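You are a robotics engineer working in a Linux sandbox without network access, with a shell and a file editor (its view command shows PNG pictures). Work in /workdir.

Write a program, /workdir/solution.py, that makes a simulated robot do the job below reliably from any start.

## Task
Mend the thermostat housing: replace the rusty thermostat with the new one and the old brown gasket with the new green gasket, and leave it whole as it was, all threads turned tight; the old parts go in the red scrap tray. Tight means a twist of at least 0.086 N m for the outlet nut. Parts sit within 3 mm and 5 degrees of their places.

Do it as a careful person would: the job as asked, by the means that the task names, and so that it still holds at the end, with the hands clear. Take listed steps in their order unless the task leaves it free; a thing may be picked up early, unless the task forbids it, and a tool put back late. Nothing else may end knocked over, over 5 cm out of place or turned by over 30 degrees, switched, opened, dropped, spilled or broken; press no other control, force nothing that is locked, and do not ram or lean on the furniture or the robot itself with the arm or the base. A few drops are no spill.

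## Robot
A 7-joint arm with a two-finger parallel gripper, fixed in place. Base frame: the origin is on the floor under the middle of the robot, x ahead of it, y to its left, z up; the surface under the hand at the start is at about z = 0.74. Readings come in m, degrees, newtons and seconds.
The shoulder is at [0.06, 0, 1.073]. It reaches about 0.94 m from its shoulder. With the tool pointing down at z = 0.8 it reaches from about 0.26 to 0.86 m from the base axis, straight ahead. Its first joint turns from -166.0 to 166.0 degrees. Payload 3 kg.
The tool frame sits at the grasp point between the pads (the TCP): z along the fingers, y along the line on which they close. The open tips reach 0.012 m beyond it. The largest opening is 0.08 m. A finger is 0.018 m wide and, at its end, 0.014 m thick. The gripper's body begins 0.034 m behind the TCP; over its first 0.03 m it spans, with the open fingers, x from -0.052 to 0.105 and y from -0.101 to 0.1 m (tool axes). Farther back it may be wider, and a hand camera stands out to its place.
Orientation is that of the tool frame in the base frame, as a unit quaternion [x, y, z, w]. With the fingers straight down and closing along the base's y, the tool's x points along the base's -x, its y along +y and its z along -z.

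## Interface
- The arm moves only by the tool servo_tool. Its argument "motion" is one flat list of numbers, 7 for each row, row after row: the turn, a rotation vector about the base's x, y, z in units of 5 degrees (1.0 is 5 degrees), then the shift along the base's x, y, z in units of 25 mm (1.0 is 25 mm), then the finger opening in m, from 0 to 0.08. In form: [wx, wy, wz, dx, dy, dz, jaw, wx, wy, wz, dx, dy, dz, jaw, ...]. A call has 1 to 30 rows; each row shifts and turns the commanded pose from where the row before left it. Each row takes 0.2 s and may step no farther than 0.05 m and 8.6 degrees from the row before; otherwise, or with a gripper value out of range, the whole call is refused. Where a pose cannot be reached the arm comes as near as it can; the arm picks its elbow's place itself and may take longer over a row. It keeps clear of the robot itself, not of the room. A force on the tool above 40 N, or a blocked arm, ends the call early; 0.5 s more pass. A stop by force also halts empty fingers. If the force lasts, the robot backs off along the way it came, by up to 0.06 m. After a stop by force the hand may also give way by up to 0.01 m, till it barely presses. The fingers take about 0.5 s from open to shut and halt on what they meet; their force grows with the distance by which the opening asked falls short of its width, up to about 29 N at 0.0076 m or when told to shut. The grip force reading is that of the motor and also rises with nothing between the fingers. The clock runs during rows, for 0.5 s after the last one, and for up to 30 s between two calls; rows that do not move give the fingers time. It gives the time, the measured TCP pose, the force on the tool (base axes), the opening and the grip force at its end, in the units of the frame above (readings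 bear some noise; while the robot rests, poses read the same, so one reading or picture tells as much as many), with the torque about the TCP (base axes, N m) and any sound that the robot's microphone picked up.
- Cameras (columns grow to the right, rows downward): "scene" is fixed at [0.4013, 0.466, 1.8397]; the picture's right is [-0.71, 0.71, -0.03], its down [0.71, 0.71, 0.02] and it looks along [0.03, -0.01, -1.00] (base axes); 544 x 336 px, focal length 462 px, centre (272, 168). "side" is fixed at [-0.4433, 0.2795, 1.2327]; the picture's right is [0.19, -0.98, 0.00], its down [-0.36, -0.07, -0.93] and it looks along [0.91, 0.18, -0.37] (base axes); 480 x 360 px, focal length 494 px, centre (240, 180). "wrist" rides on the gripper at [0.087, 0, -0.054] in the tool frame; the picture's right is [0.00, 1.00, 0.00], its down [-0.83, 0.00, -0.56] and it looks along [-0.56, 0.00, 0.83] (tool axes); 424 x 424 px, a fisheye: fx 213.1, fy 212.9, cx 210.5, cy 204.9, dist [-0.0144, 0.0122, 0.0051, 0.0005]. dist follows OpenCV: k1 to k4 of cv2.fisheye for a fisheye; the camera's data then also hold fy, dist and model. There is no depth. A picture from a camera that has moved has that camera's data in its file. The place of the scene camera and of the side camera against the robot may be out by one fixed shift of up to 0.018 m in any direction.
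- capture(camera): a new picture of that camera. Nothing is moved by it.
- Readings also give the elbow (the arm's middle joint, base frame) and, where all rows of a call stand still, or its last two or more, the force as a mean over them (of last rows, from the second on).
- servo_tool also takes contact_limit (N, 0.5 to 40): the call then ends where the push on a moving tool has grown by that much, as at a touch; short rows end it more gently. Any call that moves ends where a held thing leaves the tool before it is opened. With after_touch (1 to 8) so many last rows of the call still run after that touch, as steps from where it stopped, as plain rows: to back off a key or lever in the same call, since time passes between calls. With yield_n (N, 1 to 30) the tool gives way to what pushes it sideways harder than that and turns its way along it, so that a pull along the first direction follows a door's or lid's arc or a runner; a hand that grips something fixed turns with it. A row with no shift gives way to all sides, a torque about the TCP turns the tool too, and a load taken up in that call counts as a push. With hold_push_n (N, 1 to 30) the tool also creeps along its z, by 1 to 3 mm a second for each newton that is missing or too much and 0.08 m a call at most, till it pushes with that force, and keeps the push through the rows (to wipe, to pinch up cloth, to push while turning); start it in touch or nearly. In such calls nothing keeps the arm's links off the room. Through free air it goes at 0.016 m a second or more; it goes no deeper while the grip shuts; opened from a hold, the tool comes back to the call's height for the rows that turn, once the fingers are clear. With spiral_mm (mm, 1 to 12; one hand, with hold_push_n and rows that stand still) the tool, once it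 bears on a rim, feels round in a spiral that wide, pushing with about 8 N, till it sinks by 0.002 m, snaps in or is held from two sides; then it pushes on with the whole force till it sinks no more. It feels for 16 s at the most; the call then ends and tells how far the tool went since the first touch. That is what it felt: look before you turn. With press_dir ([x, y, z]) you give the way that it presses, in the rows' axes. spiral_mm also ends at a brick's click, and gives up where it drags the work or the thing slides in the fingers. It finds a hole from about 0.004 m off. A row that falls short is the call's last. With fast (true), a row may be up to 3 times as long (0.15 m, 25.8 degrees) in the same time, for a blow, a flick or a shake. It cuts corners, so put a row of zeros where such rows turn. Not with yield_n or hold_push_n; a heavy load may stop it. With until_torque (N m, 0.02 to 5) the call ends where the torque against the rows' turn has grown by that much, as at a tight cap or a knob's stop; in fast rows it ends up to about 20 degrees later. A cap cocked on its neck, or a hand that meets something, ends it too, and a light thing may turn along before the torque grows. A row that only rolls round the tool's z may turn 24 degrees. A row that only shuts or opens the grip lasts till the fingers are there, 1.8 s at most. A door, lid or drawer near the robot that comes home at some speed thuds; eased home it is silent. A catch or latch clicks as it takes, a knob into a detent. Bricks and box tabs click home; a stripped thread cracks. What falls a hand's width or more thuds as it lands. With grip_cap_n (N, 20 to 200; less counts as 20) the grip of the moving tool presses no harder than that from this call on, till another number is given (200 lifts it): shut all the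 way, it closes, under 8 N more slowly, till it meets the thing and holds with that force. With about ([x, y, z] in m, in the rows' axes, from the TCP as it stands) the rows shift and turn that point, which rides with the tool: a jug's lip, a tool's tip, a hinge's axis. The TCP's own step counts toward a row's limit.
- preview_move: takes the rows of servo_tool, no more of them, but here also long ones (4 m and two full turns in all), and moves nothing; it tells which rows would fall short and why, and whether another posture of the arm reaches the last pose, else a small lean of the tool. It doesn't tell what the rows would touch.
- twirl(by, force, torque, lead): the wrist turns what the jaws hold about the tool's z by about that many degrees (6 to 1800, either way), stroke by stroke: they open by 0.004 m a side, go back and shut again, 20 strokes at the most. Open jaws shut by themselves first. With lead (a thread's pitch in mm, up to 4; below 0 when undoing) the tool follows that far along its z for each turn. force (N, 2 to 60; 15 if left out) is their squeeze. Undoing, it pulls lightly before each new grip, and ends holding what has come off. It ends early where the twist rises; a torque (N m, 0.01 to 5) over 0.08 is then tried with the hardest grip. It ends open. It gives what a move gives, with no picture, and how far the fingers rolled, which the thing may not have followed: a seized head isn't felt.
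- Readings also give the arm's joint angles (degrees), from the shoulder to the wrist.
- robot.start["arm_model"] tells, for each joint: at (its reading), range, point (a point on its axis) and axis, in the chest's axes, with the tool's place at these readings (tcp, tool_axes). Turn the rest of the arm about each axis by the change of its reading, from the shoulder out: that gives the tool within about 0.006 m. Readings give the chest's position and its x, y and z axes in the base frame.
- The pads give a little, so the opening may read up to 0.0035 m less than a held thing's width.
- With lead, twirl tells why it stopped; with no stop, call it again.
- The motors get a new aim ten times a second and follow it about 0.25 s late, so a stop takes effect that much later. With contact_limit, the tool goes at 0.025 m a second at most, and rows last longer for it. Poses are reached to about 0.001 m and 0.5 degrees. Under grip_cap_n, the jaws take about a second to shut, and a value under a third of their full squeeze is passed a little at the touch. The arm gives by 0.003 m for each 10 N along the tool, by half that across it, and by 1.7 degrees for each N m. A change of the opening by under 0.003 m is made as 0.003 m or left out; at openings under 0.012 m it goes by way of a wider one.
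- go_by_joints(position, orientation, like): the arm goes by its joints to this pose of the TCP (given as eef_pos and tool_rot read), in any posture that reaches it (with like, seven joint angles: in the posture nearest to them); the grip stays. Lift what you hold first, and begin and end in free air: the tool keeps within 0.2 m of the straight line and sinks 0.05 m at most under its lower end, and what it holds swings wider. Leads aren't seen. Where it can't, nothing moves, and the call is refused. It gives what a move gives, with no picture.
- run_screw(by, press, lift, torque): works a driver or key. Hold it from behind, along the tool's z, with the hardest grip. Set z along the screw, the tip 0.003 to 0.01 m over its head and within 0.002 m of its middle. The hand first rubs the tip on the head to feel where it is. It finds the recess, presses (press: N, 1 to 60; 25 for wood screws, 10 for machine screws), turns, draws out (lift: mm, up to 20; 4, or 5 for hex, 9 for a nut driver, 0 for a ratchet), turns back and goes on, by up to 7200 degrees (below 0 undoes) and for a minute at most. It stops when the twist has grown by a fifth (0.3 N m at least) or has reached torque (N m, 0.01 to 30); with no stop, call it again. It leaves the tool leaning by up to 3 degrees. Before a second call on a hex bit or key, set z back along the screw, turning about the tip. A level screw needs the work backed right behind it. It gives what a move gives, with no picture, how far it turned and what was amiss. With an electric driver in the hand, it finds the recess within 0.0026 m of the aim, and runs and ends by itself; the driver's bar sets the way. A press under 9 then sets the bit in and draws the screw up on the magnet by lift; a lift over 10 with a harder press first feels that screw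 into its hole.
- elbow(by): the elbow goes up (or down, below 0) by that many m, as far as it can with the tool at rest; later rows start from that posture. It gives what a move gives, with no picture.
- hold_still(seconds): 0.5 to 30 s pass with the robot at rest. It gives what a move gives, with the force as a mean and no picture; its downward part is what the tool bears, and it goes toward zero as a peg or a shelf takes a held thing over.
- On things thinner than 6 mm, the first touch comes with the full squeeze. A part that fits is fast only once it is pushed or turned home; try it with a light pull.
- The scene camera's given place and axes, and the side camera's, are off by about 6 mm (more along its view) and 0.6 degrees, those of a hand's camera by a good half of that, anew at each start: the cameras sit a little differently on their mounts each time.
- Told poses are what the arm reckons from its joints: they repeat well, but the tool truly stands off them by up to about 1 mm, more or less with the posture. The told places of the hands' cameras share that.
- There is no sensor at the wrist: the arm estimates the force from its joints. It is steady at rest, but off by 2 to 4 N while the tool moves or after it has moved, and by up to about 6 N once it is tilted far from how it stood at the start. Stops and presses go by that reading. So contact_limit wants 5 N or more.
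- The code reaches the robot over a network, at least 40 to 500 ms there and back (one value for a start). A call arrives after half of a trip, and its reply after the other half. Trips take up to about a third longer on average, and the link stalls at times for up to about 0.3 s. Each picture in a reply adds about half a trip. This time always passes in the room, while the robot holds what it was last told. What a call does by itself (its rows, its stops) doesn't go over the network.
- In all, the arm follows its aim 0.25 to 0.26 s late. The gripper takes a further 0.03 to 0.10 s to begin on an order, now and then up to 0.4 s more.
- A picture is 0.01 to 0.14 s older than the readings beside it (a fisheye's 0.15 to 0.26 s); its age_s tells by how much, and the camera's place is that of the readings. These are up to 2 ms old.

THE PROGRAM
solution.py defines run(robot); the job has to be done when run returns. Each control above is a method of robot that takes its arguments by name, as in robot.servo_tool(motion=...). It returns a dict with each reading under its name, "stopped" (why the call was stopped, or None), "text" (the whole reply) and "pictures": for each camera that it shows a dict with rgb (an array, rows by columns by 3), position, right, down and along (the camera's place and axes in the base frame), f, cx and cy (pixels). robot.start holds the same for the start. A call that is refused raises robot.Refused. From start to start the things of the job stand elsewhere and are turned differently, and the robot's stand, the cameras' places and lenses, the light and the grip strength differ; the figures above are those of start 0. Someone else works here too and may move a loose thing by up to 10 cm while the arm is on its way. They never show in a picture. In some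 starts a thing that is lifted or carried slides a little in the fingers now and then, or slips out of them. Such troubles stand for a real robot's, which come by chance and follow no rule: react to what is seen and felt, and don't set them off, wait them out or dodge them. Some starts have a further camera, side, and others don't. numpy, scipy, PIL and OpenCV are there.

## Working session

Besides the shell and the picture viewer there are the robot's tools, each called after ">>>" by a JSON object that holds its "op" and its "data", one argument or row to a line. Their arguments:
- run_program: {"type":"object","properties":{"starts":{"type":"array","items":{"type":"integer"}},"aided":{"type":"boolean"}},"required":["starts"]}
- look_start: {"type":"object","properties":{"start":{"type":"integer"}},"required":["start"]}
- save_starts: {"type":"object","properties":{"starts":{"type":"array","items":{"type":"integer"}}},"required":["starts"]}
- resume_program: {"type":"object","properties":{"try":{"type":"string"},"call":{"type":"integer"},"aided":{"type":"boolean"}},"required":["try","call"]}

Start 0 reads:
clock: 0.0
eef_pos: [0.3268, 0.3577, 1.1085]
tool_rot: [0.0, 1.0, 0.001, 0.0]
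wrist_force: [0.0, 0.0, 0.0]
moment: [0.0, 0.01, 0.01]
finger_gap: 0.0799
grasp_force: 0.0
joint angles: [52.6, -19.2, 0.6, 133.5, 0.3, 65.6, 53.0]
elbow: [0.0439, -0.02, 1.3991]
chest position: [-0.0001, -0.0001, 1.073]
chest axes: [[1.0, 0.0, 0.0], [0.0, 1.0, 0.0], [0.0, 0.0, 1.0]]
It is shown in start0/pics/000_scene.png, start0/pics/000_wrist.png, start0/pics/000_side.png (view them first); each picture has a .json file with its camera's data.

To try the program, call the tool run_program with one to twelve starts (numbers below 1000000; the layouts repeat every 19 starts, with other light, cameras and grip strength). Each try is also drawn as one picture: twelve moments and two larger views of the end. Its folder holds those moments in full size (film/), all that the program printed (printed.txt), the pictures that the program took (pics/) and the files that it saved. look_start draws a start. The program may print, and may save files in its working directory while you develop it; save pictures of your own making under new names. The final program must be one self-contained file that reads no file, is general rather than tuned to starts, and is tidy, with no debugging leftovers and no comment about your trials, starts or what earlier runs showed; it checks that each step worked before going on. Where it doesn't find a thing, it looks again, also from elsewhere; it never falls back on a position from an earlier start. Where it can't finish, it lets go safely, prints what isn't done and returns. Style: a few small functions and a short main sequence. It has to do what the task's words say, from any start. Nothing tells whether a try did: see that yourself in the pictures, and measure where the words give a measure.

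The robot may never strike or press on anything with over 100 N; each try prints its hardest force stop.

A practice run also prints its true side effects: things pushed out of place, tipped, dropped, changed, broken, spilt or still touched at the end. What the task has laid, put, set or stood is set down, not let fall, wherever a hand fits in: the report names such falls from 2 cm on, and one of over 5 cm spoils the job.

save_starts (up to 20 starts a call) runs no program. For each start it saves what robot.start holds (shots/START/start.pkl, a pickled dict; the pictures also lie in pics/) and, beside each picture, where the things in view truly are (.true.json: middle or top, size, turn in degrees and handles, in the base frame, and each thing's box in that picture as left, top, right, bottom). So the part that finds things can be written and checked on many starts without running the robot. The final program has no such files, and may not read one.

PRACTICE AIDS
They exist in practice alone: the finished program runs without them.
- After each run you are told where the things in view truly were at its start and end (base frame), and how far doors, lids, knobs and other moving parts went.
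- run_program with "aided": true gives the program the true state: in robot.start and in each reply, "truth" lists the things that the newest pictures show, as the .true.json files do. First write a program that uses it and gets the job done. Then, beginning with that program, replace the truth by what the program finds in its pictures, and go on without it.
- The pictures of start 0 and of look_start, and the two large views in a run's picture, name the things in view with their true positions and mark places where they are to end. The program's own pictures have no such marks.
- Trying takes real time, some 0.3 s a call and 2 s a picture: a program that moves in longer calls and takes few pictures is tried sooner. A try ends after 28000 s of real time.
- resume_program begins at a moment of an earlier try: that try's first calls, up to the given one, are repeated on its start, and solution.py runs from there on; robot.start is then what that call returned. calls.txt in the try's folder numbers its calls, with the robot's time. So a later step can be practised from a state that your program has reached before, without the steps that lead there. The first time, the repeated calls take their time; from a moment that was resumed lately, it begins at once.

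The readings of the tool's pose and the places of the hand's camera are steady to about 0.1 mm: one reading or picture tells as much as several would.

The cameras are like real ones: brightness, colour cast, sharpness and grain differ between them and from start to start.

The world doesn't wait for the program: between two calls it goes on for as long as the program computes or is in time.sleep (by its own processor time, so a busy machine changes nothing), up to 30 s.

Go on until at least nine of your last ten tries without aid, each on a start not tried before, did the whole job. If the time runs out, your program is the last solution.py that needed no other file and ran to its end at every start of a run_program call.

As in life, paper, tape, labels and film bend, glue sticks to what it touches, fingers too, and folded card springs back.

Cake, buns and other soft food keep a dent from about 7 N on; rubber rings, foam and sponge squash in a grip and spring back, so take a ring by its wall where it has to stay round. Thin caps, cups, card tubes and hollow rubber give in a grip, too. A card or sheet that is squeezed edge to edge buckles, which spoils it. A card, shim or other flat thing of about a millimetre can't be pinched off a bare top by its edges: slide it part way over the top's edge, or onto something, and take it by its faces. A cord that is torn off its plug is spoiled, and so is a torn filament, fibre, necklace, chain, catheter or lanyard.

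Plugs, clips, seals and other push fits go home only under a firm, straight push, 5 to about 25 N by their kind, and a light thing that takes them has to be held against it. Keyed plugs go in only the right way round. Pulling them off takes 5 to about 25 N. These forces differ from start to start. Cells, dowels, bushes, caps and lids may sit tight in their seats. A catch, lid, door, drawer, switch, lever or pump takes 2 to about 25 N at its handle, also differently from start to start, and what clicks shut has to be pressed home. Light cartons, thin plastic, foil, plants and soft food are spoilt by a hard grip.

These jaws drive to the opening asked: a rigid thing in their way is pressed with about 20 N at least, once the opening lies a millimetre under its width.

```bash
cd /workdir; ls -laR . | head -50; cat start0/pics/*.json; nproc; python3 -c "import cv2,scipy,numpy;print(cv2.__version__,scipy.__version__,numpy.__version__)"; pip list 2>/dev/null
```

```text
.:
total 16
drwxr-xr-x  4 agent agent 4096 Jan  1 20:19 .
drwxr-xr-x 22 root  root  4096 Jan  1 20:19 ..
drwxr-xr-x  2 agent agent 4096 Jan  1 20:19 pics
drwxr-xr-x  3 agent agent 4096 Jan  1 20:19 start0

./pics:
total 8
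drwxr-xr-x 2 agent agent 4096 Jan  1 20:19 .
drwxr-xr-x 4 agent agent 4096 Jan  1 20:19 ..

./start0:
total 12
drwxr-xr-x 3 agent agent 4096 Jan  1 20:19 .
drwxr-xr-x 4 agent agent 4096 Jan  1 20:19 ..
drwxr-xr-x 2 agent agent 4096 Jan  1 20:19 pics

./start0/pics:
total 832
drwxr-xr-x 2 agent agent   4096 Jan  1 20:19 .
drwxr-xr-x 3 agent agent   4096 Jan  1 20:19 ..
-rw-r--r-- 1 agent agent    199 Jan  1  1970 000_scene.json
-rw-r--r-- 1 agent agent 232364 Jan  1  1970 000_scene.png
-rw-r--r-- 1 agent agent    198 Jan  1  1970 000_side.json
-rw-r--r-- 1 agent agent 310117 Jan  1  1970 000_side.png
-rw-r--r-- 1 agent agent    269 Jan  1  1970 000_wrist.json
-rw-r--r-- 1 agent agent 285601 Jan  1  1970 000_wrist.png
{"position": [0.4013, 0.466, 1.8397], "right": [-0.7067, 0.7067, -0.0333], "down": [0.7067, 0.7074, 0.0152], "along": [0.0343, -0.0128, -0.9993], "f": 461.6, "cx": 272.0, "cy": 168.0, "age_s": 0.038}{"position": [-0.4433, 0.2795, 1.2327], "right": [0.1889, -0.982, 0.0], "down": [-0.3636, -0.0699, -0.9289], "along": [0.9122, 0.1755, -0.3702], "f": 494.5, "cx": 240.0, "cy": 180.0, "age_s": 0.024}{"position": [0.2402, 0.3568, 1.1621], "right": [-0.0, 1.0, 0.0013], "down": [0.8272, -0.0008, 0.5619], "along": [0.5619, 0.0011, -0.8272], "f": 213.1, "cx": 210.5, "cy": 204.9, "fy": 212.9, "dist": [-0.0144, 0.0122, 0.0051, 0.0005], "model": "fisheye", "age_s": 0.214}2
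4.12.0 1.16.1 2.3.5
```

View /workdir/start0/pics/000_scene.png

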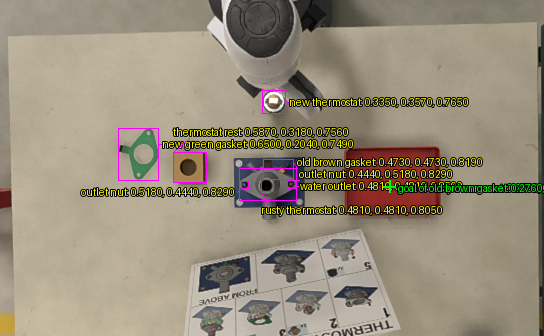

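View /workdir/start0/pics/000_wrist.png

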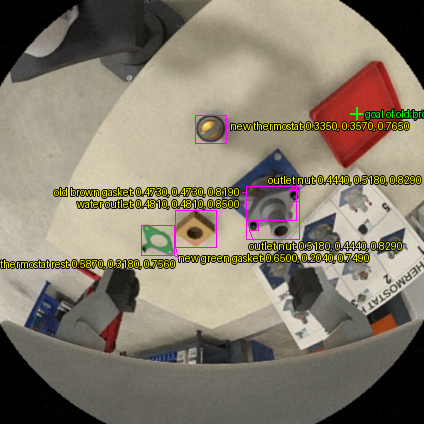

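View /workdir/start0/pics/000_side.png

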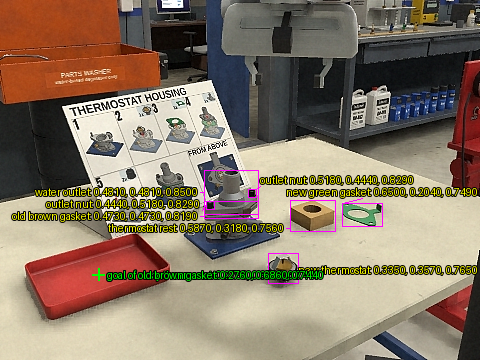

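>>> {"op": "save_starts", "data": {
  "starts": [0,1,2,3,4,5,6,7,8,9,10,11,12,13,14,15,16,17,18]
}}

```text
shots/0: start.pkl, pics/000_scene.true.json, pics/000_wrist.true.json, pics/000_side.true.json
shots/1: start.pkl, pics/000_scene.true.json, pics/000_wrist.true.json, pics/000_side.true.json
shots/2: start.pkl, pics/000_scene.true.json, pics/000_wrist.true.json, pics/000_side.true.json
shots/3: start.pkl, pics/000_scene.true.json, pics/000_wrist.true.json, pics/000_side.true.json
shots/4: start.pkl, pics/000_scene.true.json, pics/000_wrist.true.json, pics/000_side.true.json
shots/5: start.pkl, pics/000_scene.true.json, pics/000_wrist.true.json, pics/000_side.true.json
shots/6: start.pkl, pics/000_scene.true.json, pics/000_wrist.true.json, pics/000_side.true.json
shots/7: start.pkl, pics/000_scene.true.json, pics/000_wrist.true.json, pics/000_side.true.json
shots/8: start.pkl, pics/000_scene.true.json, pics/000_wrist.true.json, pics/000_side.true.json
shots/9: start.pkl, pics/000_scene.true.json, pics/000_wrist.true.json, pics/000_side.true.json
shots/10: start.pkl, pics/000_scene.true.json, pics/000_wrist.true.json, pics/000_side.true.json
shots/11: start.pkl, pics/000_scene.true.json, pics/000_wrist.true.json, pics/000_side.true.json
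shots/12: start.pkl, pics/000_scene.true.json, pics/000_wrist.true.json, pics/000_side.true.json
shots/13: start.pkl, pics/000_scene.true.json, pics/000_wrist.true.json, pics/000_side.true.json
shots/14: start.pkl, pics/000_scene.true.json, pics/000_wrist.true.json, pics/000_side.true.json
shots/15: start.pkl, pics/000_scene.true.json, pics/000_wrist.true.json, pics/000_side.true.json
shots/16: start.pkl, pics/000_scene.true.json, pics/000_wrist.true.json, pics/000_side.true.json
shots/17: start.pkl, pics/000_scene.true.json, pics/000_wrist.true.json, pics/000_side.true.json
shots/18: start.pkl, pics/000_scene.true.json, pics/000_wrist.true.json, pics/000_side.true.json
```

```bash
cd /workdir; ls -R shots/0; cat shots/0/pics/000_scene.true.json; echo; python3 -c "
import pickle
d=pickle.load(open('shots/0/start.pkl','rb'))
for k,v in d.items():
    if k=='pictures':
        for c,p in v.items(): print(c,{a:(b if a!='rgb' else b.shape) for a,b in p.items()})
    else: print(k,v)
"
```

```text
shots/0:
pics
start.pkl

shots/0/pics:
000_scene.json
000_scene.png
000_scene.true.json
000_side.json
000_side.png
000_side.true.json
000_wrist.json
000_wrist.png
000_wrist.true.json
{"time_s": 0.0, "things": [{"name": "new thermostat", "centre": [0.335, 0.357, 0.765], "size": [0.054, 0.054, 0.051], "yaw": 130.0, "tilt": 0, "foot_top_z": [0.74, 0.791], "box": [262, 90, 285, 113]}, {"name": "new green gasket", "centre": [0.65, 0.204, 0.749], "size": [0.128, 0.093, 0.018], "yaw": 30.0, "tilt": 0, "foot_top_z": [0.74, 0.758], "box": [118, 128, 158, 180]}, {"name": "water outlet", "centre": [0.481, 0.481, 0.85], "size": [0.128, 0.072, 0.074], "yaw": -45.0, "tilt": 0, "foot_top_z": [0.813, 0.887], "box": [239, 168, 296, 200]}, {"name": "outlet nut", "centre": [0.444, 0.518, 0.829], "size":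 [0.017, 0.017, 0.012], "yaw": -45.0, "tilt": 0, "foot_top_z": [0.823, 0.835], "box": [287, 180, 295, 188]}, {"name": "outlet nut", "centre": [0.518, 0.444, 0.829], "size": [0.017, 0.017, 0.012], "yaw": -45.0, "tilt": 0, "foot_top_z": [0.823, 0.835], "box": [241, 181, 248, 188]}, {"name": "rusty thermostat", "centre": [0.481, 0.481, 0.805], "size": [0.054, 0.054, 0.051], "yaw": -45.0, "tilt": 0, "foot_top_z": [0.78, 0.831], "box": [261, 179, 273, 191]}, {"name": "old brown gasket", "centre": [0.473, 0.473, 0.819], "size": [0.128, 0.093, 0.018], "yaw": -45.0, "tilt": 0, "foot_top_z": [0.81, 0.828], "box": [263, 159, 293, 179]}, {"name": "red scrap tray inside", "top": [0.276, 0.686, 0.744], "size": [0.204, 0.144], "yaw": -45.0}, {"name": "thermostat rest", "centre": [0.587, 0.318, 0.756], "size": [0.07, 0.07, 0.032], "yaw": -45.0, "tilt": 0, "foot_top_z": [0.74, 0.772], "box": [173, 152, 206, 182]}]}
stopped None
text clock: 0.0
eef_pos: [0.3268, 0.3577, 1.1085]
tool_rot: [0.0, 1.0, 0.001, 0.0]
wrist_force: [0.0, 0.0, 0.0]
moment: [0.0, 0.01, 0.01]
finger_gap: 0.0799
grasp_force: 0.0
joint angles: [52.6, -19.2, 0.6, 133.5, 0.3, 65.6, 53.0]
elbow: [0.0439, -0.02, 1.3991]
chest position: [-0.0001, -0.0001, 1.073]
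chest axes: [[1.0, 0.0, 0.0], [0.0, 1.0, 0.0], [0.0, 0.0, 1.0]]
clock 0.0
eef_pos [0.3268, 0.3577, 1.1085]
tool_rot [0.0, 1.0, 0.001, 0.0]
wrist_force [0.0, 0.0, 0.0]
moment [0.0, 0.01, 0.01]
finger_gap 0.0799
grasp_force 0.0
joint angles [52.6, -19.2, 0.6, 133.5, 0.3, 65.6, 53.0]
elbow [0.0439, -0.02, 1.3991]
chest position [-0.0001, -0.0001, 1.073]
chest axes [[1.0, 0.0, 0.0], [0.0, 1.0, 0.0], [0.0, 0.0, 1.0]]
scene {'position': array([0.4013, 0.466 , 1.8397]), 'right': array([-0.7067,  0.7067, -0.0333]), 'down': array([0.7067, 0.7074, 0.0152]), 'along': array([ 0.0343, -0.0128, -0.9993]), 'f': 461.6, 'cx': 272.0, 'cy': 168.0, 'age_s': 0.038, 'rgb': (336, 544, 3)}
wrist {'position': array([0.2402, 0.3568, 1.1621]), 'right': array([-0.    ,  1.    ,  0.0013]), 'down': array([ 8.272e-01, -8.000e-04,  5.619e-01]), 'along': array([ 0.5619,  0.0011, -0.8272]), 'f': 213.1, 'cx': 210.5, 'cy': 204.9, 'fy': 212.9, 'dist': array([-0.0144,  0.0122,  0.0051,  0.0005]), 'model': 'fisheye', 'age_s': 0.214, 'rgb': (424, 424, 3)}
side {'position': array([-0.4433,  0.2795,  1.2327]), 'right': array([ 0.1889, -0.982 ,  0.    ]), 'down': array([-0.3636, -0.0699, -0.9289]), 'along': array([ 0.9122,  0.1755, -0.3702]), 'f': 494.5, 'cx': 240.0, 'cy': 180.0, 'age_s': 0.024, 'rgb': (360, 480, 3)}
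arm_model {'at': [52.62, -19.16, 0.57, 133.49, 0.26, 65.61, 53.04], 'range': [[-164.0, 164.0], [-99.0, 99.0], [-164.0, 164.0], [6.0, 174.0], [-164.0, 164.0], [-33.0, 179.0], [-209.0, 119.0]], 'point': [[0.06, 0.0, 0.0], [0.06, 0.0, 0.0], [-0.0029, -0.0824, 0.2985], [0.0437, -0.02, 0.3256], [0.2741, 0.2871, 0.2425], [0.2741, 0.2871, 0.2425], [0.3269, 0.3576, 0.1356]], 'axis': [[0.0, 0.0, 1.0], [-0.7947, 0.607, 0.0], [-0.1992, -0.2608, 0.9446], [-0.8004, 0.5995, -0.0033], [0.5474, 0.7285, -0.412], [-0.7992, 0.601, 0.0009], [-0.0001, 0.0014, -1.0]], 'slides': [False, False, False, False, False, False, False], 'tcp': [0.3269, 0.3577, 0.0356], 'tool_axes': [[-1.0, -0.0003, 0.0001], [-0.0003, 1.0, 0.0014], [-0.0001, 0.0014, -1.0]]}
```

```bash
cd /workdir; python3 -c "
import json,pickle
for s in range(19):
    d=pickle.load(open(f'shots/{s}/start.pkl','rb'))
    T={}
    for c in ['scene','wrist','side']:
        for t in json.load(open(f'shots/{s}/pics/000_{c}.true.json'))['things']:
            T[(t['name'],tuple(t.get('centre',t.get('top'))))]=t
    print('==',s,d['eef_pos'],d['tool_rot'],d['joint angles'],list(d['pictures']), d['pictures']['scene']['position'])
    for (n,c),t in sorted(T.items()):
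        print('   ',n,c,t['size'],t['yaw'],t.get('foot_top_z'))
"
```

```text
== 0 [0.3268, 0.3577, 1.1085] [0.0, 1.0, 0.001, 0.0] [52.6, -19.2, 0.6, 133.5, 0.3, 65.6, 53.0] ['scene', 'wrist', 'side'] [0.4013 0.466  1.8397]
    new green gasket (0.65, 0.204, 0.749) [0.128, 0.093, 0.018] 30.0 [0.74, 0.758]
    new thermostat (0.335, 0.357, 0.765) [0.054, 0.054, 0.051] 130.0 [0.74, 0.791]
    old brown gasket (0.473, 0.473, 0.819) [0.128, 0.093, 0.018] -45.0 [0.81, 0.828]
    outlet nut (0.444, 0.518, 0.829) [0.017, 0.017, 0.012] -45.0 [0.823, 0.835]
    outlet nut (0.518, 0.444, 0.829) [0.017, 0.017, 0.012] -45.0 [0.823, 0.835]
    red scrap tray inside (0.276, 0.686, 0.744) [0.204, 0.144] -45.0 None
    rusty thermostat (0.481, 0.481, 0.805) [0.054, 0.054, 0.051] -45.0 [0.78, 0.831]
    thermostat rest (0.587, 0.318, 0.756) [0.07, 0.07, 0.032] -45.0 [0.74, 0.772]
    water outlet (0.481, 0.481, 0.85) [0.128, 0.072, 0.074] -45.0 [0.813, 0.887]
== 1 [0.3565, -0.3146, 1.0929] [0.0, 1.0, 0.001, 0.0] [4.2, -30.7, -45.4, 136.5, -23.0, 67.9, -27.8] ['scene', 'wrist', 'side'] [ 0.431  -0.0984  1.8286]
    new green gasket (0.562, -0.385, 0.749) [0.128, 0.093, 0.018] -90.0 [0.74, 0.758]
    new thermostat (0.735, -0.228, 0.765) [0.054, 0.054, 0.051] 168.0 [0.74, 0.791]
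    old brown gasket (0.62, -0.05, 0.819) [0.128, 0.093, 0.018] -90.0 [0.81, 0.828]
    outlet nut (0.63, -0.102, 0.829) [0.017, 0.017, 0.012] -90.0 [0.823, 0.835]
    outlet nut (0.63, 0.002, 0.829) [0.017, 0.017, 0.012] -90.0 [0.823, 0.835]
    red scrap tray inside (0.63, 0.24, 0.744) [0.204, 0.144] -90.0 None
    rusty thermostat (0.63, -0.05, 0.805) [0.054, 0.054, 0.051] -90.0 [0.78, 0.831]
    thermostat rest (0.59, -0.24, 0.756) [0.07, 0.07, 0.032] -90.0 [0.74, 0.772]
    water outlet (0.63, -0.05, 0.85) [0.128, 0.072, 0.074] -90.0 [0.813, 0.887]
== 2 [0.1798, 0.4472, 1.0682] [0.0, 1.0, 0.0, 0.0] [74.5, -14.2, 0.4, 134.8, 0.1, 59.4, 74.9] ['scene', 'wrist', 'side'] [ 1.1225 -0.1749  1.6806]
    new green gasket (0.572, 0.244, 0.749) [0.128, 0.093, 0.018] -57.0 [0.74, 0.758]
    new thermostat (0.342, 0.596, 0.765) [0.054, 0.054, 0.051] -6.0 [0.74, 0.791]
    old brown gasket (0.473, 0.615, 0.819) [0.128, 0.093, 0.018] -45.0 [0.81, 0.828]
    outlet nut (0.444, 0.659, 0.829) [0.017, 0.017, 0.012] -45.0 [0.823, 0.835]
    outlet nut (0.518, 0.585, 0.829) [0.017, 0.017, 0.012] -45.0 [0.823, 0.835]
    red scrap tray inside (0.276, 0.827, 0.744) [0.204, 0.144] -45.0 None
    water outlet (0.481, 0.622, 0.85) [0.128, 0.072, 0.074] -45.0 [0.813, 0.887]
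== 3 [0.1298, 0.3863, 1.1133] [0.0, 1.0, 0.0, 0.0] [78.5, -29.2, 1.1, 141.4, 0.6, 67.8, 79.3] ['scene', 'wrist', 'side'] [-0.0186  0.499   1.6691]
    new green gasket (0.82, 0.154, 0.749) [0.128, 0.093, 0.018] -150.0 [0.74, 0.758]
    new thermostat (0.489, 0.448, 0.765) [0.054, 0.054, 0.051] 19.0 [0.74, 0.791]
    old brown gasket (0.579, 0.509, 0.819) [0.128, 0.093, 0.018] -45.0 [0.81, 0.828]
    outlet nut (0.55, 0.553, 0.829) [0.017, 0.017, 0.012] -45.0 [0.823, 0.835]
    outlet nut (0.624, 0.479, 0.829) [0.017, 0.017, 0.012] -45.0 [0.823, 0.835]
    red scrap tray inside (0.382, 0.721, 0.744) [0.204, 0.144] -45.0 None
    water outlet (0.587, 0.516, 0.85) [0.128, 0.072, 0.074] -45.0 [0.813, 0.887]
== 4 [0.0867, 0.471, 1.0818] [0.0, 1.0, 0.0, 0.0] [68.7, -14.0, 17.1, 131.9, 4.7, 61.6, 83.1] ['scene', 'wrist', 'side'] [0.2673 0.3243 1.8199]
    new green gasket (0.651, 0.241, 0.749) [0.128, 0.093, 0.018] -86.0 [0.74, 0.758]
    new thermostat (0.747, 0.337, 0.765) [0.054, 0.054, 0.051] -12.0 [0.74, 0.791]
    old brown gasket (0.438, 0.509, 0.819) [0.128, 0.093, 0.018] -45.0 [0.81, 0.828]
    outlet nut (0.409, 0.553, 0.829) [0.017, 0.017, 0.012] -45.0 [0.823, 0.835]
    outlet nut (0.482, 0.479, 0.829) [0.017, 0.017, 0.012] -45.0 [0.823, 0.835]
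    red scrap tray (0.24, 0.721, 0.755) [0.22, 0.16, 0.03] -45.0 [0.74, 0.77]
    red scrap tray inside (0.24, 0.721, 0.744) [0.204, 0.144] -45.0 None
    rusty thermostat (0.445, 0.516, 0.805) [0.054, 0.054, 0.051] -45.0 [0.78, 0.831]
    water outlet (0.445, 0.516, 0.85) [0.128, 0.072, 0.074] -45.0 [0.813, 0.887]
== 5 [0.2719, 0.4012, 1.1429] [0.0, 1.0, -0.001, 0.0] [66.9, -18.9, -4.2, 128.0, -1.5, 70.8, 63.4] ['scene', 'wrist', 'side'] [-0.3433  0.3715  1.4948]
    new green gasket (0.726, 0.389, 0.749) [0.128, 0.093, 0.018] 180.0 [0.74, 0.758]
    new thermostat (0.546, 0.48, 0.765) [0.054, 0.054, 0.051] 52.0 [0.74, 0.791]
    old brown gasket (0.403, 0.544, 0.819) [0.128, 0.093, 0.018] -45.0 [0.81, 0.828]
    outlet nut (0.373, 0.588, 0.829) [0.017, 0.017, 0.012] -45.0 [0.823, 0.835]
    outlet nut (0.447, 0.515, 0.829) [0.017, 0.017, 0.012] -45.0 [0.823, 0.835]
    red scrap tray inside (0.205, 0.757, 0.744) [0.204, 0.144] -45.0 None
    water outlet (0.41, 0.552, 0.85) [0.128, 0.072, 0.074] -45.0 [0.813, 0.887]
== 6 [0.493, 0.164, 1.1537] [0.0, 1.0, 0.0, 0.0] [19.7, -17.4, 0.9, 125.2, 0.3, 72.2, 20.5] ['scene', 'wrist', 'side'] [0.1846 0.4264 1.804 ]
    new green gasket (0.578, 0.189, 0.749) [0.128, 0.093, 0.018] 114.0 [0.74, 0.758]
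    new thermostat (0.655, 0.535, 0.765) [0.054, 0.054, 0.051] -138.0 [0.74, 0.791]
    old brown gasket (0.438, 0.509, 0.819) [0.128, 0.093, 0.018] -45.0 [0.81, 0.828]
    outlet nut (0.409, 0.553, 0.829) [0.017, 0.017, 0.012] -45.0 [0.823, 0.835]
    outlet nut (0.482, 0.479, 0.829) [0.017, 0.017, 0.012] -45.0 [0.823, 0.835]
    red scrap tray inside (0.24, 0.721, 0.744) [0.204, 0.144] -45.0 None
    rusty thermostat (0.445, 0.516, 0.805) [0.054, 0.054, 0.051] -45.0 [0.78, 0.831]
    thermostat rest (0.552, 0.354, 0.756) [0.07, 0.07, 0.032] -45.0 [0.74, 0.772]
    water outlet (0.445, 0.516, 0.85) [0.128, 0.072, 0.074] -45.0 [0.813, 0.887]
== 7 [0.4448, 0.1101, 1.1669] [0.0, 1.0, 0.0, 0.0] [13.0, -28.9, 2.4, 133.3, 1.2, 75.6, 14.8] ['scene', 'wrist', 'side'] [ 0.1431 -0.4306  1.5676]
    new green gasket (0.673, -0.154, 0.749) [0.128, 0.093, 0.018] 154.0 [0.74, 0.758]
    new thermostat (0.668, -0.318, 0.765) [0.054, 0.054, 0.051] -97.0 [0.74, 0.791]
    old brown gasket (0.569, 0.0, 0.819) [0.128, 0.093, 0.018] -90.0 [0.81, 0.828]
    outlet nut (0.58, -0.052, 0.829) [0.017, 0.017, 0.012] -90.0 [0.823, 0.835]
    outlet nut (0.58, 0.052, 0.829) [0.017, 0.017, 0.012] -90.0 [0.823, 0.835]
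    red scrap tray inside (0.58, 0.29, 0.744) [0.204, 0.144] -90.0 None
    water outlet (0.58, 0.0, 0.85) [0.128, 0.072, 0.074] -90.0 [0.813, 0.887]
== 8 [0.4155, -0.224, 1.1172] [-0.001, 1.0, 0.0, 0.0] [-12.9, -25.3, -17.2, 136.5, -7.8, 68.0, -25.6] ['scene', 'wrist', 'side'] [0.2595 0.1731 1.7616]
    new green gasket (0.417, -0.301, 0.749) [0.128, 0.093, 0.018] 104.0 [0.74, 0.758]
    new thermostat (0.645, -0.177, 0.765) [0.054, 0.054, 0.051] -118.0 [0.74, 0.791]
    old brown gasket (0.569, 0.0, 0.819) [0.128, 0.093, 0.018] -90.0 [0.81, 0.828]
    outlet nut (0.58, -0.052, 0.829) [0.017, 0.017, 0.012] -90.0 [0.823, 0.835]
    outlet nut (0.58, 0.052, 0.829) [0.017, 0.017, 0.012] -90.0 [0.823, 0.835]
    red scrap tray inside (0.58, 0.29, 0.744) [0.204, 0.144] -90.0 None
    thermostat rest (0.54, -0.19, 0.756) [0.07, 0.07, 0.032] -90.0 [0.74, 0.772]
    water outlet (0.58, 0.0, 0.85) [0.128, 0.072, 0.074] -90.0 [0.813, 0.887]
== 9 [0.4255, 0.2299, 1.1393] [0.0, 1.0, 0.0, 0.0] [31.4, -22.7, 0.6, 132.1, 0.3, 70.6, 32.0] ['scene', 'wrist', 'side'] [-0.1625  0.5856  1.5323]
    new green gasket (0.735, 0.152, 0.749) [0.128, 0.093, 0.018] -3.0 [0.74, 0.758]
    new thermostat (0.508, 0.559, 0.765) [0.054, 0.054, 0.051] -94.0 [0.74, 0.791]
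    old brown gasket (0.509, 0.438, 0.819) [0.128, 0.093, 0.018] -45.0 [0.81, 0.828]
    outlet nut (0.479, 0.482, 0.829) [0.017, 0.017, 0.012] -45.0 [0.823, 0.835]
    outlet nut (0.553, 0.409, 0.829) [0.017, 0.017, 0.012] -45.0 [0.823, 0.835]
    red scrap tray inside (0.311, 0.651, 0.744) [0.204, 0.144] -45.0 None
    thermostat rest (0.622, 0.283, 0.756) [0.07, 0.07, 0.032] -45.0 [0.74, 0.772]
    water outlet (0.516, 0.445, 0.85) [0.128, 0.072, 0.074] -45.0 [0.813, 0.887]
== 10 [0.1863, 0.427, 1.1602] [0.0, 1.0, 0.002, 0.0] [71.5, -20.8, 1.8, 127.4, 0.7, 73.2, 72.9] ['scene', 'wrist', 'side'] [ 0.4153 -0.1955  1.5879]
    new green gasket (0.657, 0.222, 0.749) [0.128, 0.093, 0.018] 77.0 [0.74, 0.758]
    new thermostat (0.34, 0.558, 0.765) [0.054, 0.054, 0.051] -129.0 [0.74, 0.791]
    old brown gasket (0.438, 0.509, 0.819) [0.128, 0.093, 0.018] -45.0 [0.81, 0.828]
    outlet nut (0.409, 0.553, 0.829) [0.017, 0.017, 0.012] -45.0 [0.823, 0.835]
    outlet nut (0.482, 0.479, 0.829) [0.017, 0.017, 0.012] -45.0 [0.823, 0.835]
    red scrap tray inside (0.24, 0.721, 0.744) [0.204, 0.144] -45.0 None
    water outlet (0.445, 0.516, 0.85) [0.128, 0.072, 0.074] -45.0 [0.813, 0.887]
== 11 [0.5468, 0.0404, 1.0943] [0.0, 1.0, 0.0, 0.0] [3.9, -11.1, 0.8, 127.6, 0.2, 63.5, 4.6] ['scene', 'wrist', 'side'] [-0.2766  0.2299  1.4437]
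    new green gasket (0.719, 0.253, 0.749) [0.128, 0.093, 0.018] 147.0 [0.74, 0.758]
    new thermostat (0.628, 0.39, 0.765) [0.054, 0.054, 0.051] 45.0 [0.74, 0.791]
    old brown gasket (0.438, 0.509, 0.819) [0.128, 0.093, 0.018] -45.0 [0.81, 0.828]
    outlet nut (0.409, 0.553, 0.829) [0.017, 0.017, 0.012] -45.0 [0.823, 0.835]
    outlet nut (0.482, 0.479, 0.829) [0.017, 0.017, 0.012] -45.0 [0.823, 0.835]
    red scrap tray inside (0.24, 0.721, 0.744) [0.204, 0.144] -45.0 None
    water outlet (0.445, 0.516, 0.85) [0.128, 0.072, 0.074] -45.0 [0.813, 0.887]
== 12 [0.3447, 0.3843, 1.1696] [-0.001, 1.0, 0.0, 0.0] [51.7, -14.9, 1.5, 120.4, 0.4, 74.5, 53.1] ['scene', 'wrist', 'side'] [ 0.2999 -0.6123  1.974 ]
    new green gasket (0.541, -0.271, 0.749) [0.128, 0.093, 0.018] -23.0 [0.74, 0.758]
    new thermostat (0.644, 0.265, 0.765) [0.054, 0.054, 0.051] -162.0 [0.74, 0.791]
    old brown gasket (0.619, 0.15, 0.819) [0.128, 0.093, 0.018] -90.0 [0.81, 0.828]
    outlet nut (0.63, 0.098, 0.829) [0.017, 0.017, 0.012] -90.0 [0.823, 0.835]
    red scrap tray inside (0.63, 0.44, 0.744) [0.204, 0.144] -90.0 None
    water outlet (0.63, 0.15, 0.85) [0.128, 0.072, 0.074] -90.0 [0.813, 0.887]
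== 13 [0.398, 0.1008, 1.1342] [0.0, 1.0, 0.0, 0.0] [14.5, -37.5, 1.7, 144.4, 1.1, 73.1, 15.5] ['scene', 'wrist', 'side'] [0.2208 0.293  1.8009]
    new green gasket (0.671, 0.303, 0.749) [0.128, 0.093, 0.018] 42.0 [0.74, 0.758]
    new thermostat (0.598, 0.478, 0.765) [0.054, 0.054, 0.051] 88.0 [0.74, 0.791]
    old brown gasket (0.438, 0.509, 0.819) [0.128, 0.093, 0.018] -45.0 [0.81, 0.828]
    outlet nut (0.409, 0.553, 0.829) [0.017, 0.017, 0.012] -45.0 [0.823, 0.835]
    outlet nut (0.482, 0.479, 0.829) [0.017, 0.017, 0.012] -45.0 [0.823, 0.835]
    red scrap tray inside (0.24, 0.721, 0.744) [0.204, 0.144] -45.0 None
    rusty thermostat (0.445, 0.516, 0.805) [0.054, 0.054, 0.051] -45.0 [0.78, 0.831]
    water outlet (0.445, 0.516, 0.85) [0.128, 0.072, 0.074] -45.0 [0.813, 0.887]
== 14 [0.0639, 0.4225, 1.1153] [0.0, 1.0, 0.0, 0.0] [69.1, -25.0, 18.2, 136.4, 8.2, 67.7, 82.5] ['scene', 'wrist', 'side'] [-0.2638  0.6191  1.6023]
    new green gasket (0.76, 0.32, 0.749) [0.128, 0.093, 0.018] -107.0 [0.74, 0.758]
    new thermostat (0.636, 0.485, 0.765) [0.054, 0.054, 0.051] -63.0 [0.74, 0.791]
    old brown gasket (0.473, 0.544, 0.819) [0.128, 0.093, 0.018] -45.0 [0.81, 0.828]
    outlet nut (0.444, 0.588, 0.829) [0.017, 0.017, 0.012] -45.0 [0.823, 0.835]
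    outlet nut (0.518, 0.515, 0.829) [0.017, 0.017, 0.012] -45.0 [0.823, 0.835]
    red scrap tray inside (0.276, 0.757, 0.744) [0.204, 0.144] -45.0 None
    water outlet (0.481, 0.552, 0.85) [0.128, 0.072, 0.074] -45.0 [0.813, 0.887]
== 15 [0.4246, 0.2349, 1.0942] [0.0, 1.0, 0.0, 0.0] [32.2, -20.8, 0.6, 137.2, 0.2, 63.6, 32.6] ['scene', 'wrist', 'side'] [-0.3976  0.3044  1.4426]
    new green gasket (0.652, 0.23, 0.749) [0.128, 0.093, 0.018] 118.0 [0.74, 0.758]
    new thermostat (0.41, 0.248, 0.765) [0.054, 0.054, 0.051] -43.0 [0.74, 0.791]
    old brown gasket (0.438, 0.509, 0.819) [0.128, 0.093, 0.018] -45.0 [0.81, 0.828]
    outlet nut (0.409, 0.553, 0.829) [0.017, 0.017, 0.012] -45.0 [0.823, 0.835]
    outlet nut (0.482, 0.479, 0.829) [0.017, 0.017, 0.012] -45.0 [0.823, 0.835]
    red scrap tray inside (0.24, 0.721, 0.744) [0.204, 0.144] -45.0 None
    thermostat rest (0.552, 0.354, 0.756) [0.07, 0.07, 0.032] -45.0 [0.74, 0.772]
    water outlet (0.445, 0.516, 0.85) [0.128, 0.072, 0.074] -45.0 [0.813, 0.887]
== 16 [0.4206, 0.0899, 1.0838] [0.0, 1.0, 0.0, 0.0] [13.0, -32.0, 0.9, 148.0, 0.5, 64.1, 13.5] ['scene', 'wrist', 'side'] [-0.1437  0.6303  1.6282]
    new green gasket (0.556, 0.195, 0.749) [0.128, 0.093, 0.018] -55.0 [0.74, 0.758]
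    new thermostat (0.598, 0.467, 0.765) [0.054, 0.054, 0.051] -174.0 [0.74, 0.791]
    old brown gasket (0.438, 0.509, 0.819) [0.128, 0.093, 0.018] -45.0 [0.81, 0.828]
    outlet nut (0.409, 0.553, 0.829) [0.017, 0.017, 0.012] -45.0 [0.823, 0.835]
    outlet nut (0.482, 0.479, 0.829) [0.017, 0.017, 0.012] -45.0 [0.823, 0.835]
    red scrap tray inside (0.24, 0.721, 0.744) [0.204, 0.144] -45.0 None
    thermostat rest (0.552, 0.354, 0.756) [0.07, 0.07, 0.032] -45.0 [0.74, 0.772]
    water outlet (0.445, 0.516, 0.85) [0.128, 0.072, 0.074] -45.0 [0.813, 0.887]
== 17 [-0.0439, 0.3943, 1.1386] [0.0, 1.0, 0.001, 0.001] [72.8, -30.8, 27.0, 135.6, 14.0, 72.8, 92.3] ['scene', 'wrist', 'side'] [ 0.3554 -0.2843  1.4608]
    new green gasket (0.706, 0.55, 0.749) [0.128, 0.093, 0.018] 7.0 [0.74, 0.758]
    new thermostat (0.386, 0.463, 0.765) [0.054, 0.054, 0.051] -60.0 [0.74, 0.791]
    old brown gasket (0.403, 0.615, 0.819) [0.128, 0.093, 0.018] -45.0 [0.81, 0.828]
    outlet nut (0.373, 0.659, 0.829) [0.017, 0.017, 0.012] -45.0 [0.823, 0.835]
    outlet nut (0.447, 0.585, 0.829) [0.017, 0.017, 0.012] -45.0 [0.823, 0.835]
    red scrap tray inside (0.205, 0.827, 0.744) [0.204, 0.144] -45.0 None
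    water outlet (0.41, 0.622, 0.85) [0.128, 0.072, 0.074] -45.0 [0.813, 0.887]
== 18 [0.383, 0.2815, 1.1605] [-0.001, 1.0, -0.001, 0.0] [39.6, -23.7, 1.3, 129.9, 0.4, 73.8, 40.6] ['scene', 'wrist', 'side'] [ 0.0855 -0.6756  1.5003]
    new green gasket (0.511, -0.503, 0.749) [0.128, 0.093, 0.018] 48.0 [0.74, 0.758]
    new thermostat (0.797, -0.265, 0.765) [0.054, 0.054, 0.051] -141.0 [0.74, 0.791]
    old brown gasket (0.62, -0.05, 0.819) [0.128, 0.093, 0.018] -90.0 [0.81, 0.828]
    outlet nut (0.63, -0.102, 0.829) [0.017, 0.017, 0.012] -90.0 [0.823, 0.835]
    outlet nut (0.63, 0.002, 0.829) [0.017, 0.017, 0.012] -90.0 [0.823, 0.835]
    red scrap tray inside (0.63, 0.24, 0.744) [0.204, 0.144] -90.0 None
    water outlet (0.63, -0.05, 0.85) [0.128, 0.072, 0.074] -90.0 [0.813, 0.887]
```

```bash
cd /workdir; mkdir -p tmp; python3 -c "
import pickle,numpy as np,cv2
ims=[pickle.load(open(f'shots/{s}/start.pkl','rb'))['pictures']['scene']['rgb'] for s in range(19)]
ims.append(ims[0]*0)
for k in range(2):
  a=ims[k*10:k*10+10]+[ims[0]*0]*2
  m=np.vstack([np.hstack(a[i*3:i*3+3]) for i in range(4)])
  cv2.imwrite(f'tmp/scene{k}.png',m[...,::-1])
p=pickle.load(open(f'shots/0/start.pkl','rb'))['pictures']
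cv2.imwrite('tmp/side0.png',cv2.resize(p['side']['rgb'][70:330,0:400,::-1],None,fx=4,fy=4,interpolation=cv2.INTER_CUBIC))
"
```

```text
(no output)
```

View /workdir/tmp/scene0.png

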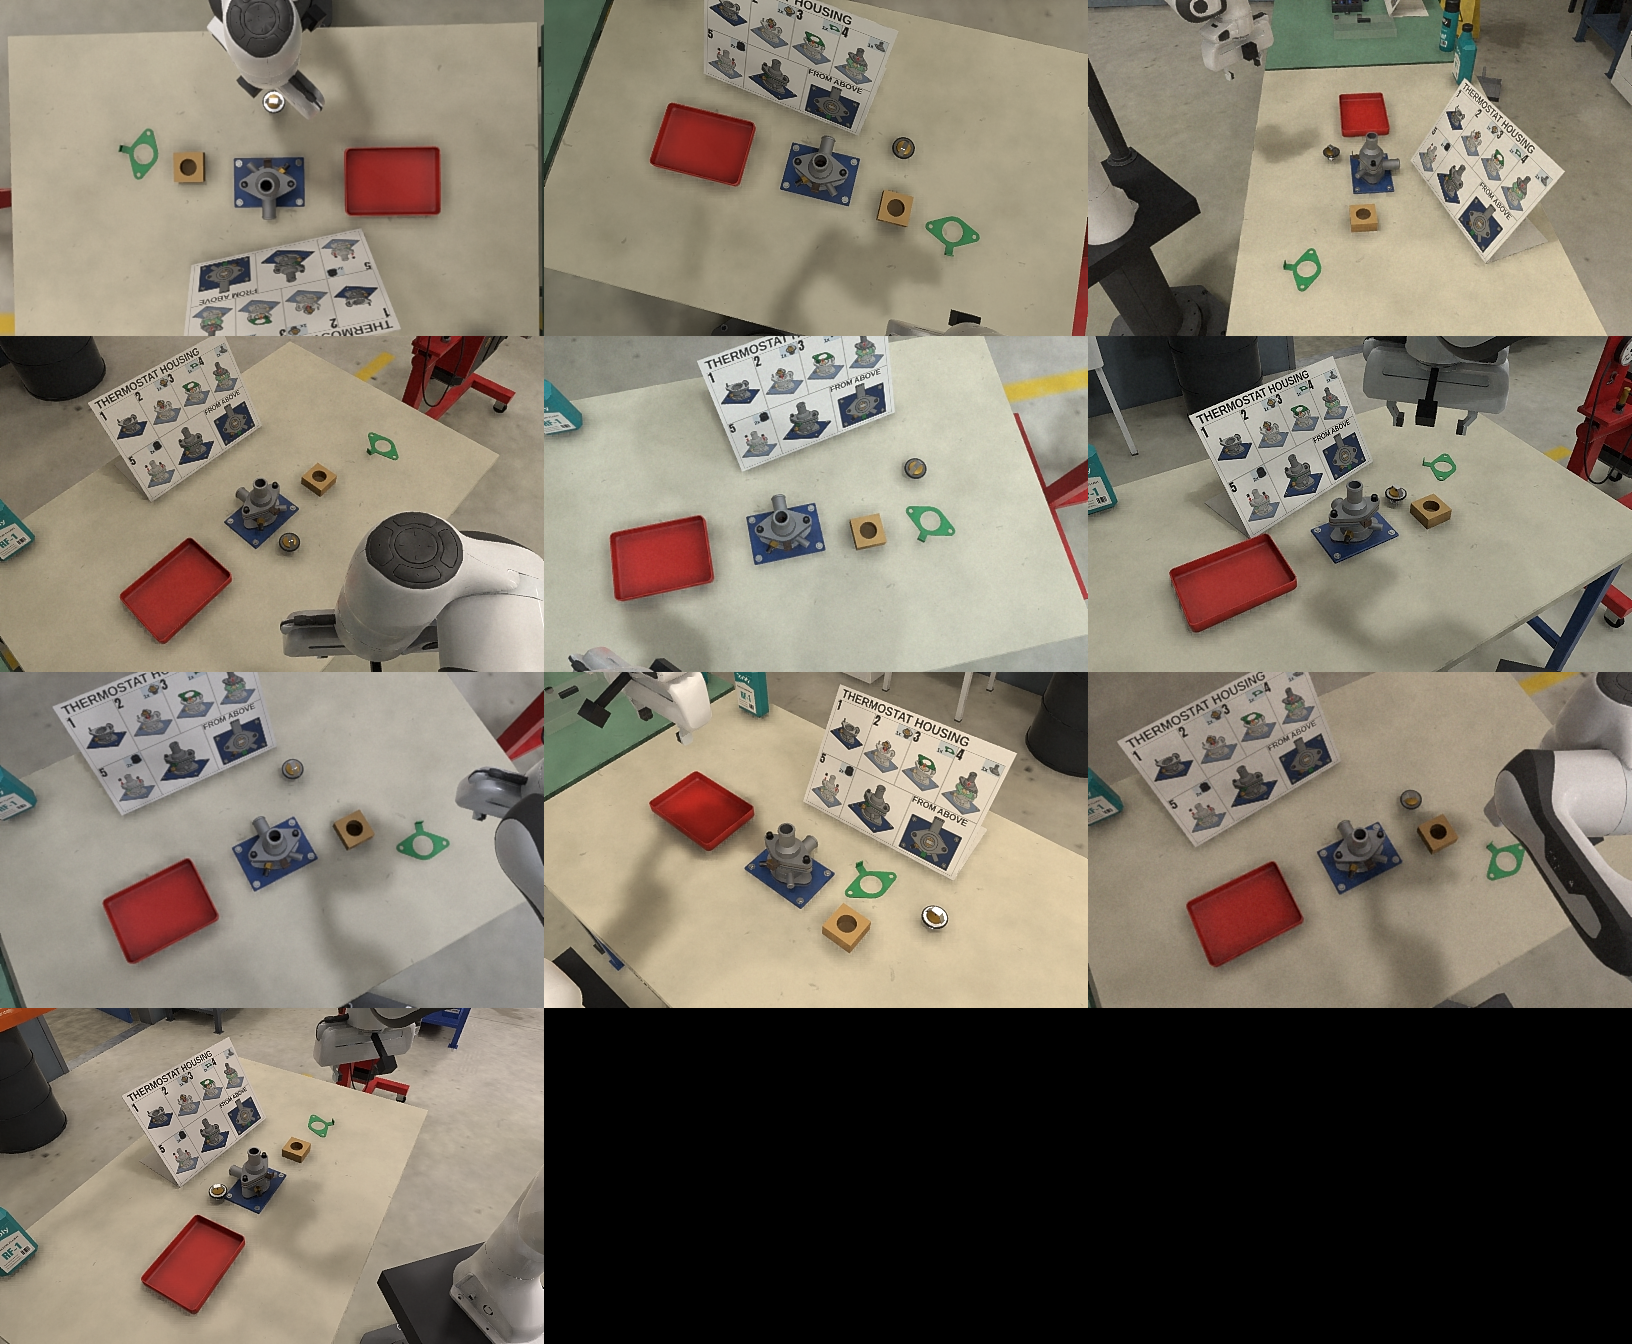

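View /workdir/tmp/side0.png

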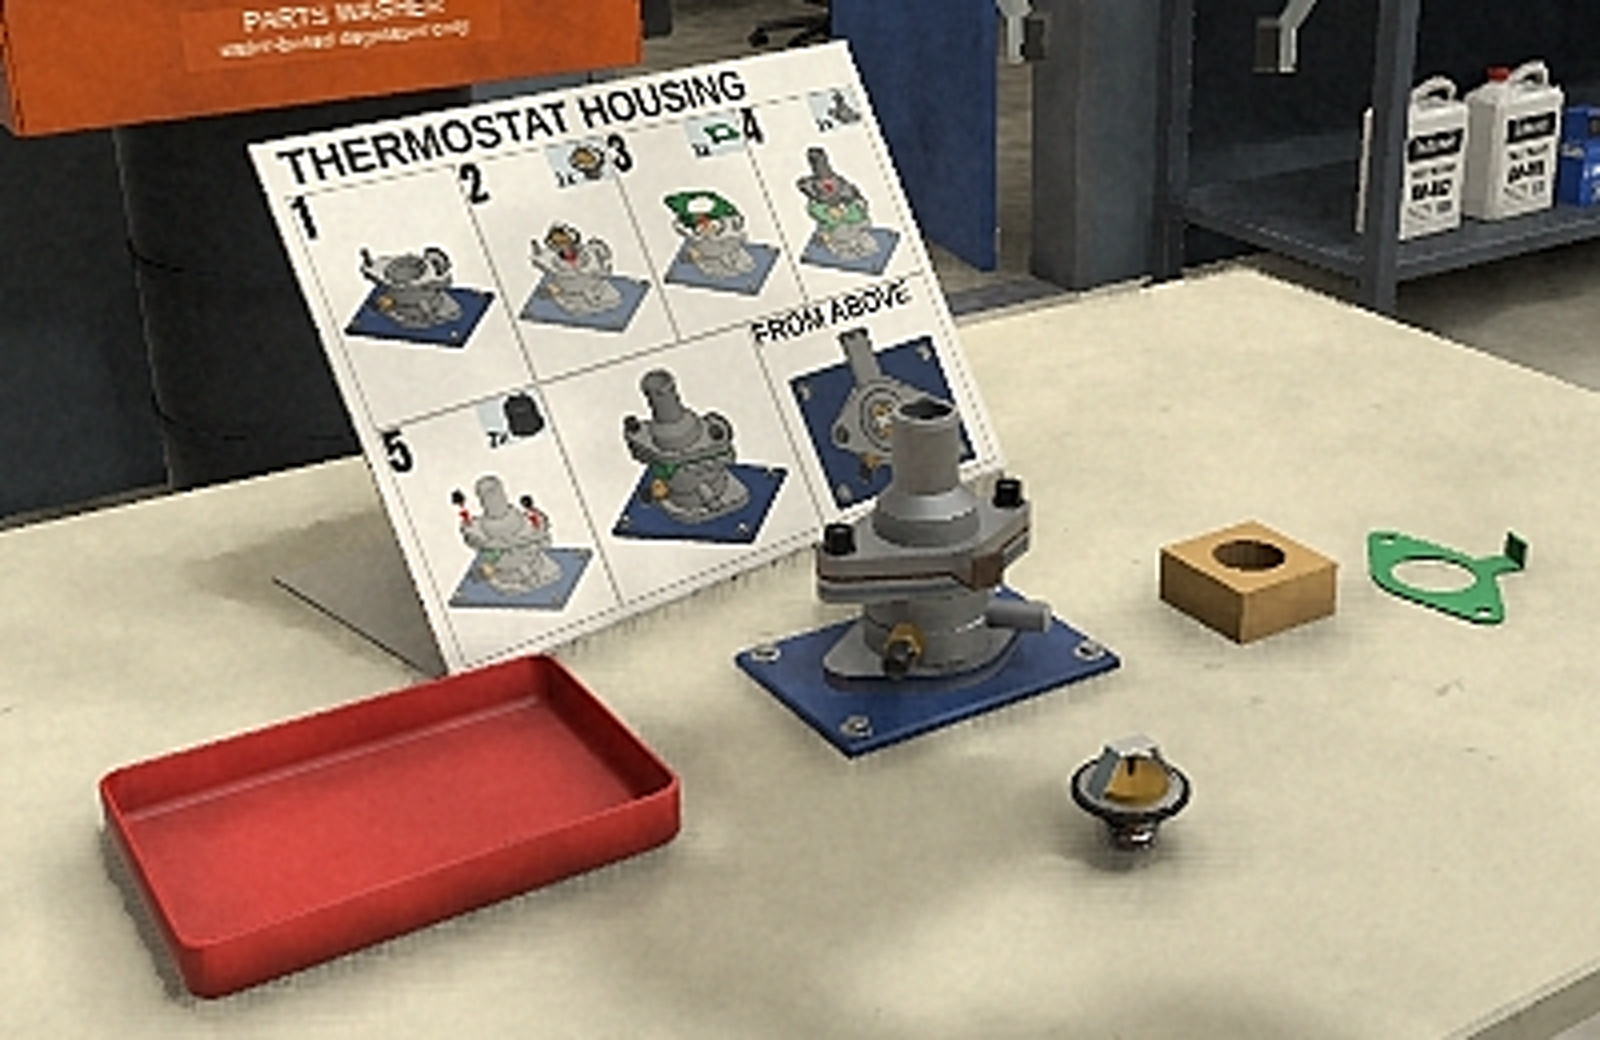

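```bash
cd /workdir; mkdir -p dev; cat > dev/base.py <<'EOF'
import numpy as np, cv2, pickle, time
from scipy.spatial.transform import Rotation as Rot

def tool_R(yaw, pitch=0.0):
    return (Rot.from_euler('z', yaw, degrees=True) * Rot.from_euler('y', 180, degrees=True) * Rot.from_euler('y', pitch, degrees=True))

class Arm:
    def __init__(s, robot):
        s.r = robot; s.last = robot.start; s.jaw = min(0.08, robot.start['finger_gap']); s.n = 0; s.log = []
    @property
    def pos(s): return np.array(s.last['eef_pos'])
    @property
    def rot(s): return Rot.from_quat(s.last['tool_rot'])
    @property
    def yaw(s):
        y = s.rot.as_matrix()[:, 1]
        return np.degrees(np.arctan2(-y[0], y[1]))
    def rows(s, pos, R, jaw, step=0.04, turn=8.0):
        d = np.array(pos) - s.pos
        w = (R * s.rot.inv()).as_rotvec(degrees=True)
        n = int(max(1, np.ceil(np.linalg.norm(d) / step), np.ceil(np.linalg.norm(w) / turn)))
        return [list(w / n / 5) + list(d / n / 0.025) + [jaw]] * n
    def run(s, rows, **k):
        for i in range(0, len(rows), 30):
            s.last = s.r.servo_tool(motion=[float(v) for r in rows[i:i + 30] for v in r], **k)
            if s.last['stopped']: break
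        return s.last
    def go(s, pos, yaw=None, jaw=None, pitch=0.0, step=0.04, turn=8.0, **k):
        if jaw is not None: s.jaw = jaw
        if yaw is None: yaw = s.yaw
        return s.run(s.rows(pos, tool_R(yaw, pitch), s.jaw, step, turn), **k)
    def say(s, tag=''):
        l = s.last
        print(tag, 't', l['clock'], 'p', l['eef_pos'], 'yaw %.2f' % s.yaw, 'F', l['wrist_force'], 'M', l['moment'], 'gap', l['finger_gap'], 'g', l['grasp_force'], 'J', l['joint angles'], 'stop', l['stopped'], flush=True)
    def snap(s, name, cam='wrist'):
        c = s.r.capture(camera=cam)
        pickle.dump(c, open(f'{name}.pkl', 'wb'))
        return c
EOF
cat > dev/e1.py <<'EOF'
def run(robot):
    a = Arm(robot)
    print(dir(robot))
    H = np.array([0.481, 0.481]); u = np.array([1, 1]) / 2 ** .5; v = np.array([-1, 1]) / 2 ** .5
    a.go([*H - 0.02 * u, 1.0], 45); a.say()
    print(a.last['text'], list(a.last), list(a.last['pictures']))
    c = a.snap('h0'); print(c['text'], list(c))
    a.go([*H - 0.02 * u, 0.92], 45); a.say(); a.snap('h1')
    a.go([*H - 0.07 * u, 0.90], 45); a.say(); a.snap('h2')
    a.go([*H - 0.02 * u, 0.93], 45)
    a.go([*H - 0.05 * v, 0.92], 135); a.say(); a.snap('h3')
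    a.go([*H - 0.06 * v, 0.865], 135); a.say(); a.snap('h4'); a.snap('h4s', 'side')
    a.go([*H - 0.05 * v, 0.93], 135)
    a.go([*H + 0.05 * v, 0.93], 45)
    a.go([*H + 0.05 * v, 0.92], -45); a.say(); a.snap('h5')
    a.go([*H + 0.06 * v, 0.865], -45); a.say(); a.snap('h6'); a.snap('h6s', 'side')
    a.go([*H + 0.05 * v, 0.95], -45)
    a.go([0.335, 0.357, 0.95], 45)
    a.go([0.335, 0.357, 0.85], 45); a.say(); a.snap('t0')
    a.go([0.335, 0.357, 0.812], 40); a.say(); a.snap('t1')
    a.go([0.335, 0.357, 0.812], 130); a.say(); a.snap('t2')
    a.go([0.335, 0.357, 0.95], 45)
    a.go([0.65, 0.204, 0.95], 30)
    a.go([0.65, 0.204, 0.85], 30); a.say(); a.snap('g0')
    a.go([0.65, 0.204, 0.80], 30); a.say(); a.snap('g1')
    a.go([0.65, 0.204, 0.80], 120); a.say(); a.snap('g2')
    a.go([0.65, 0.204, 0.80], 30, jaw=0.02); a.say(); a.snap('g3')
    a.go([0.65, 0.204, 0.80], 30, jaw=0.0); a.say(); a.snap('g4')
    a.go([0.65, 0.204, 1.0], 30, jaw=0.08)
    a.go([*H - 0.0 * u, 1.0], 45, pitch=-30); a.say(); a.snap('c0')
EOF
cat dev/base.py dev/e1.py > solution.py
```

```text
(no output)
```

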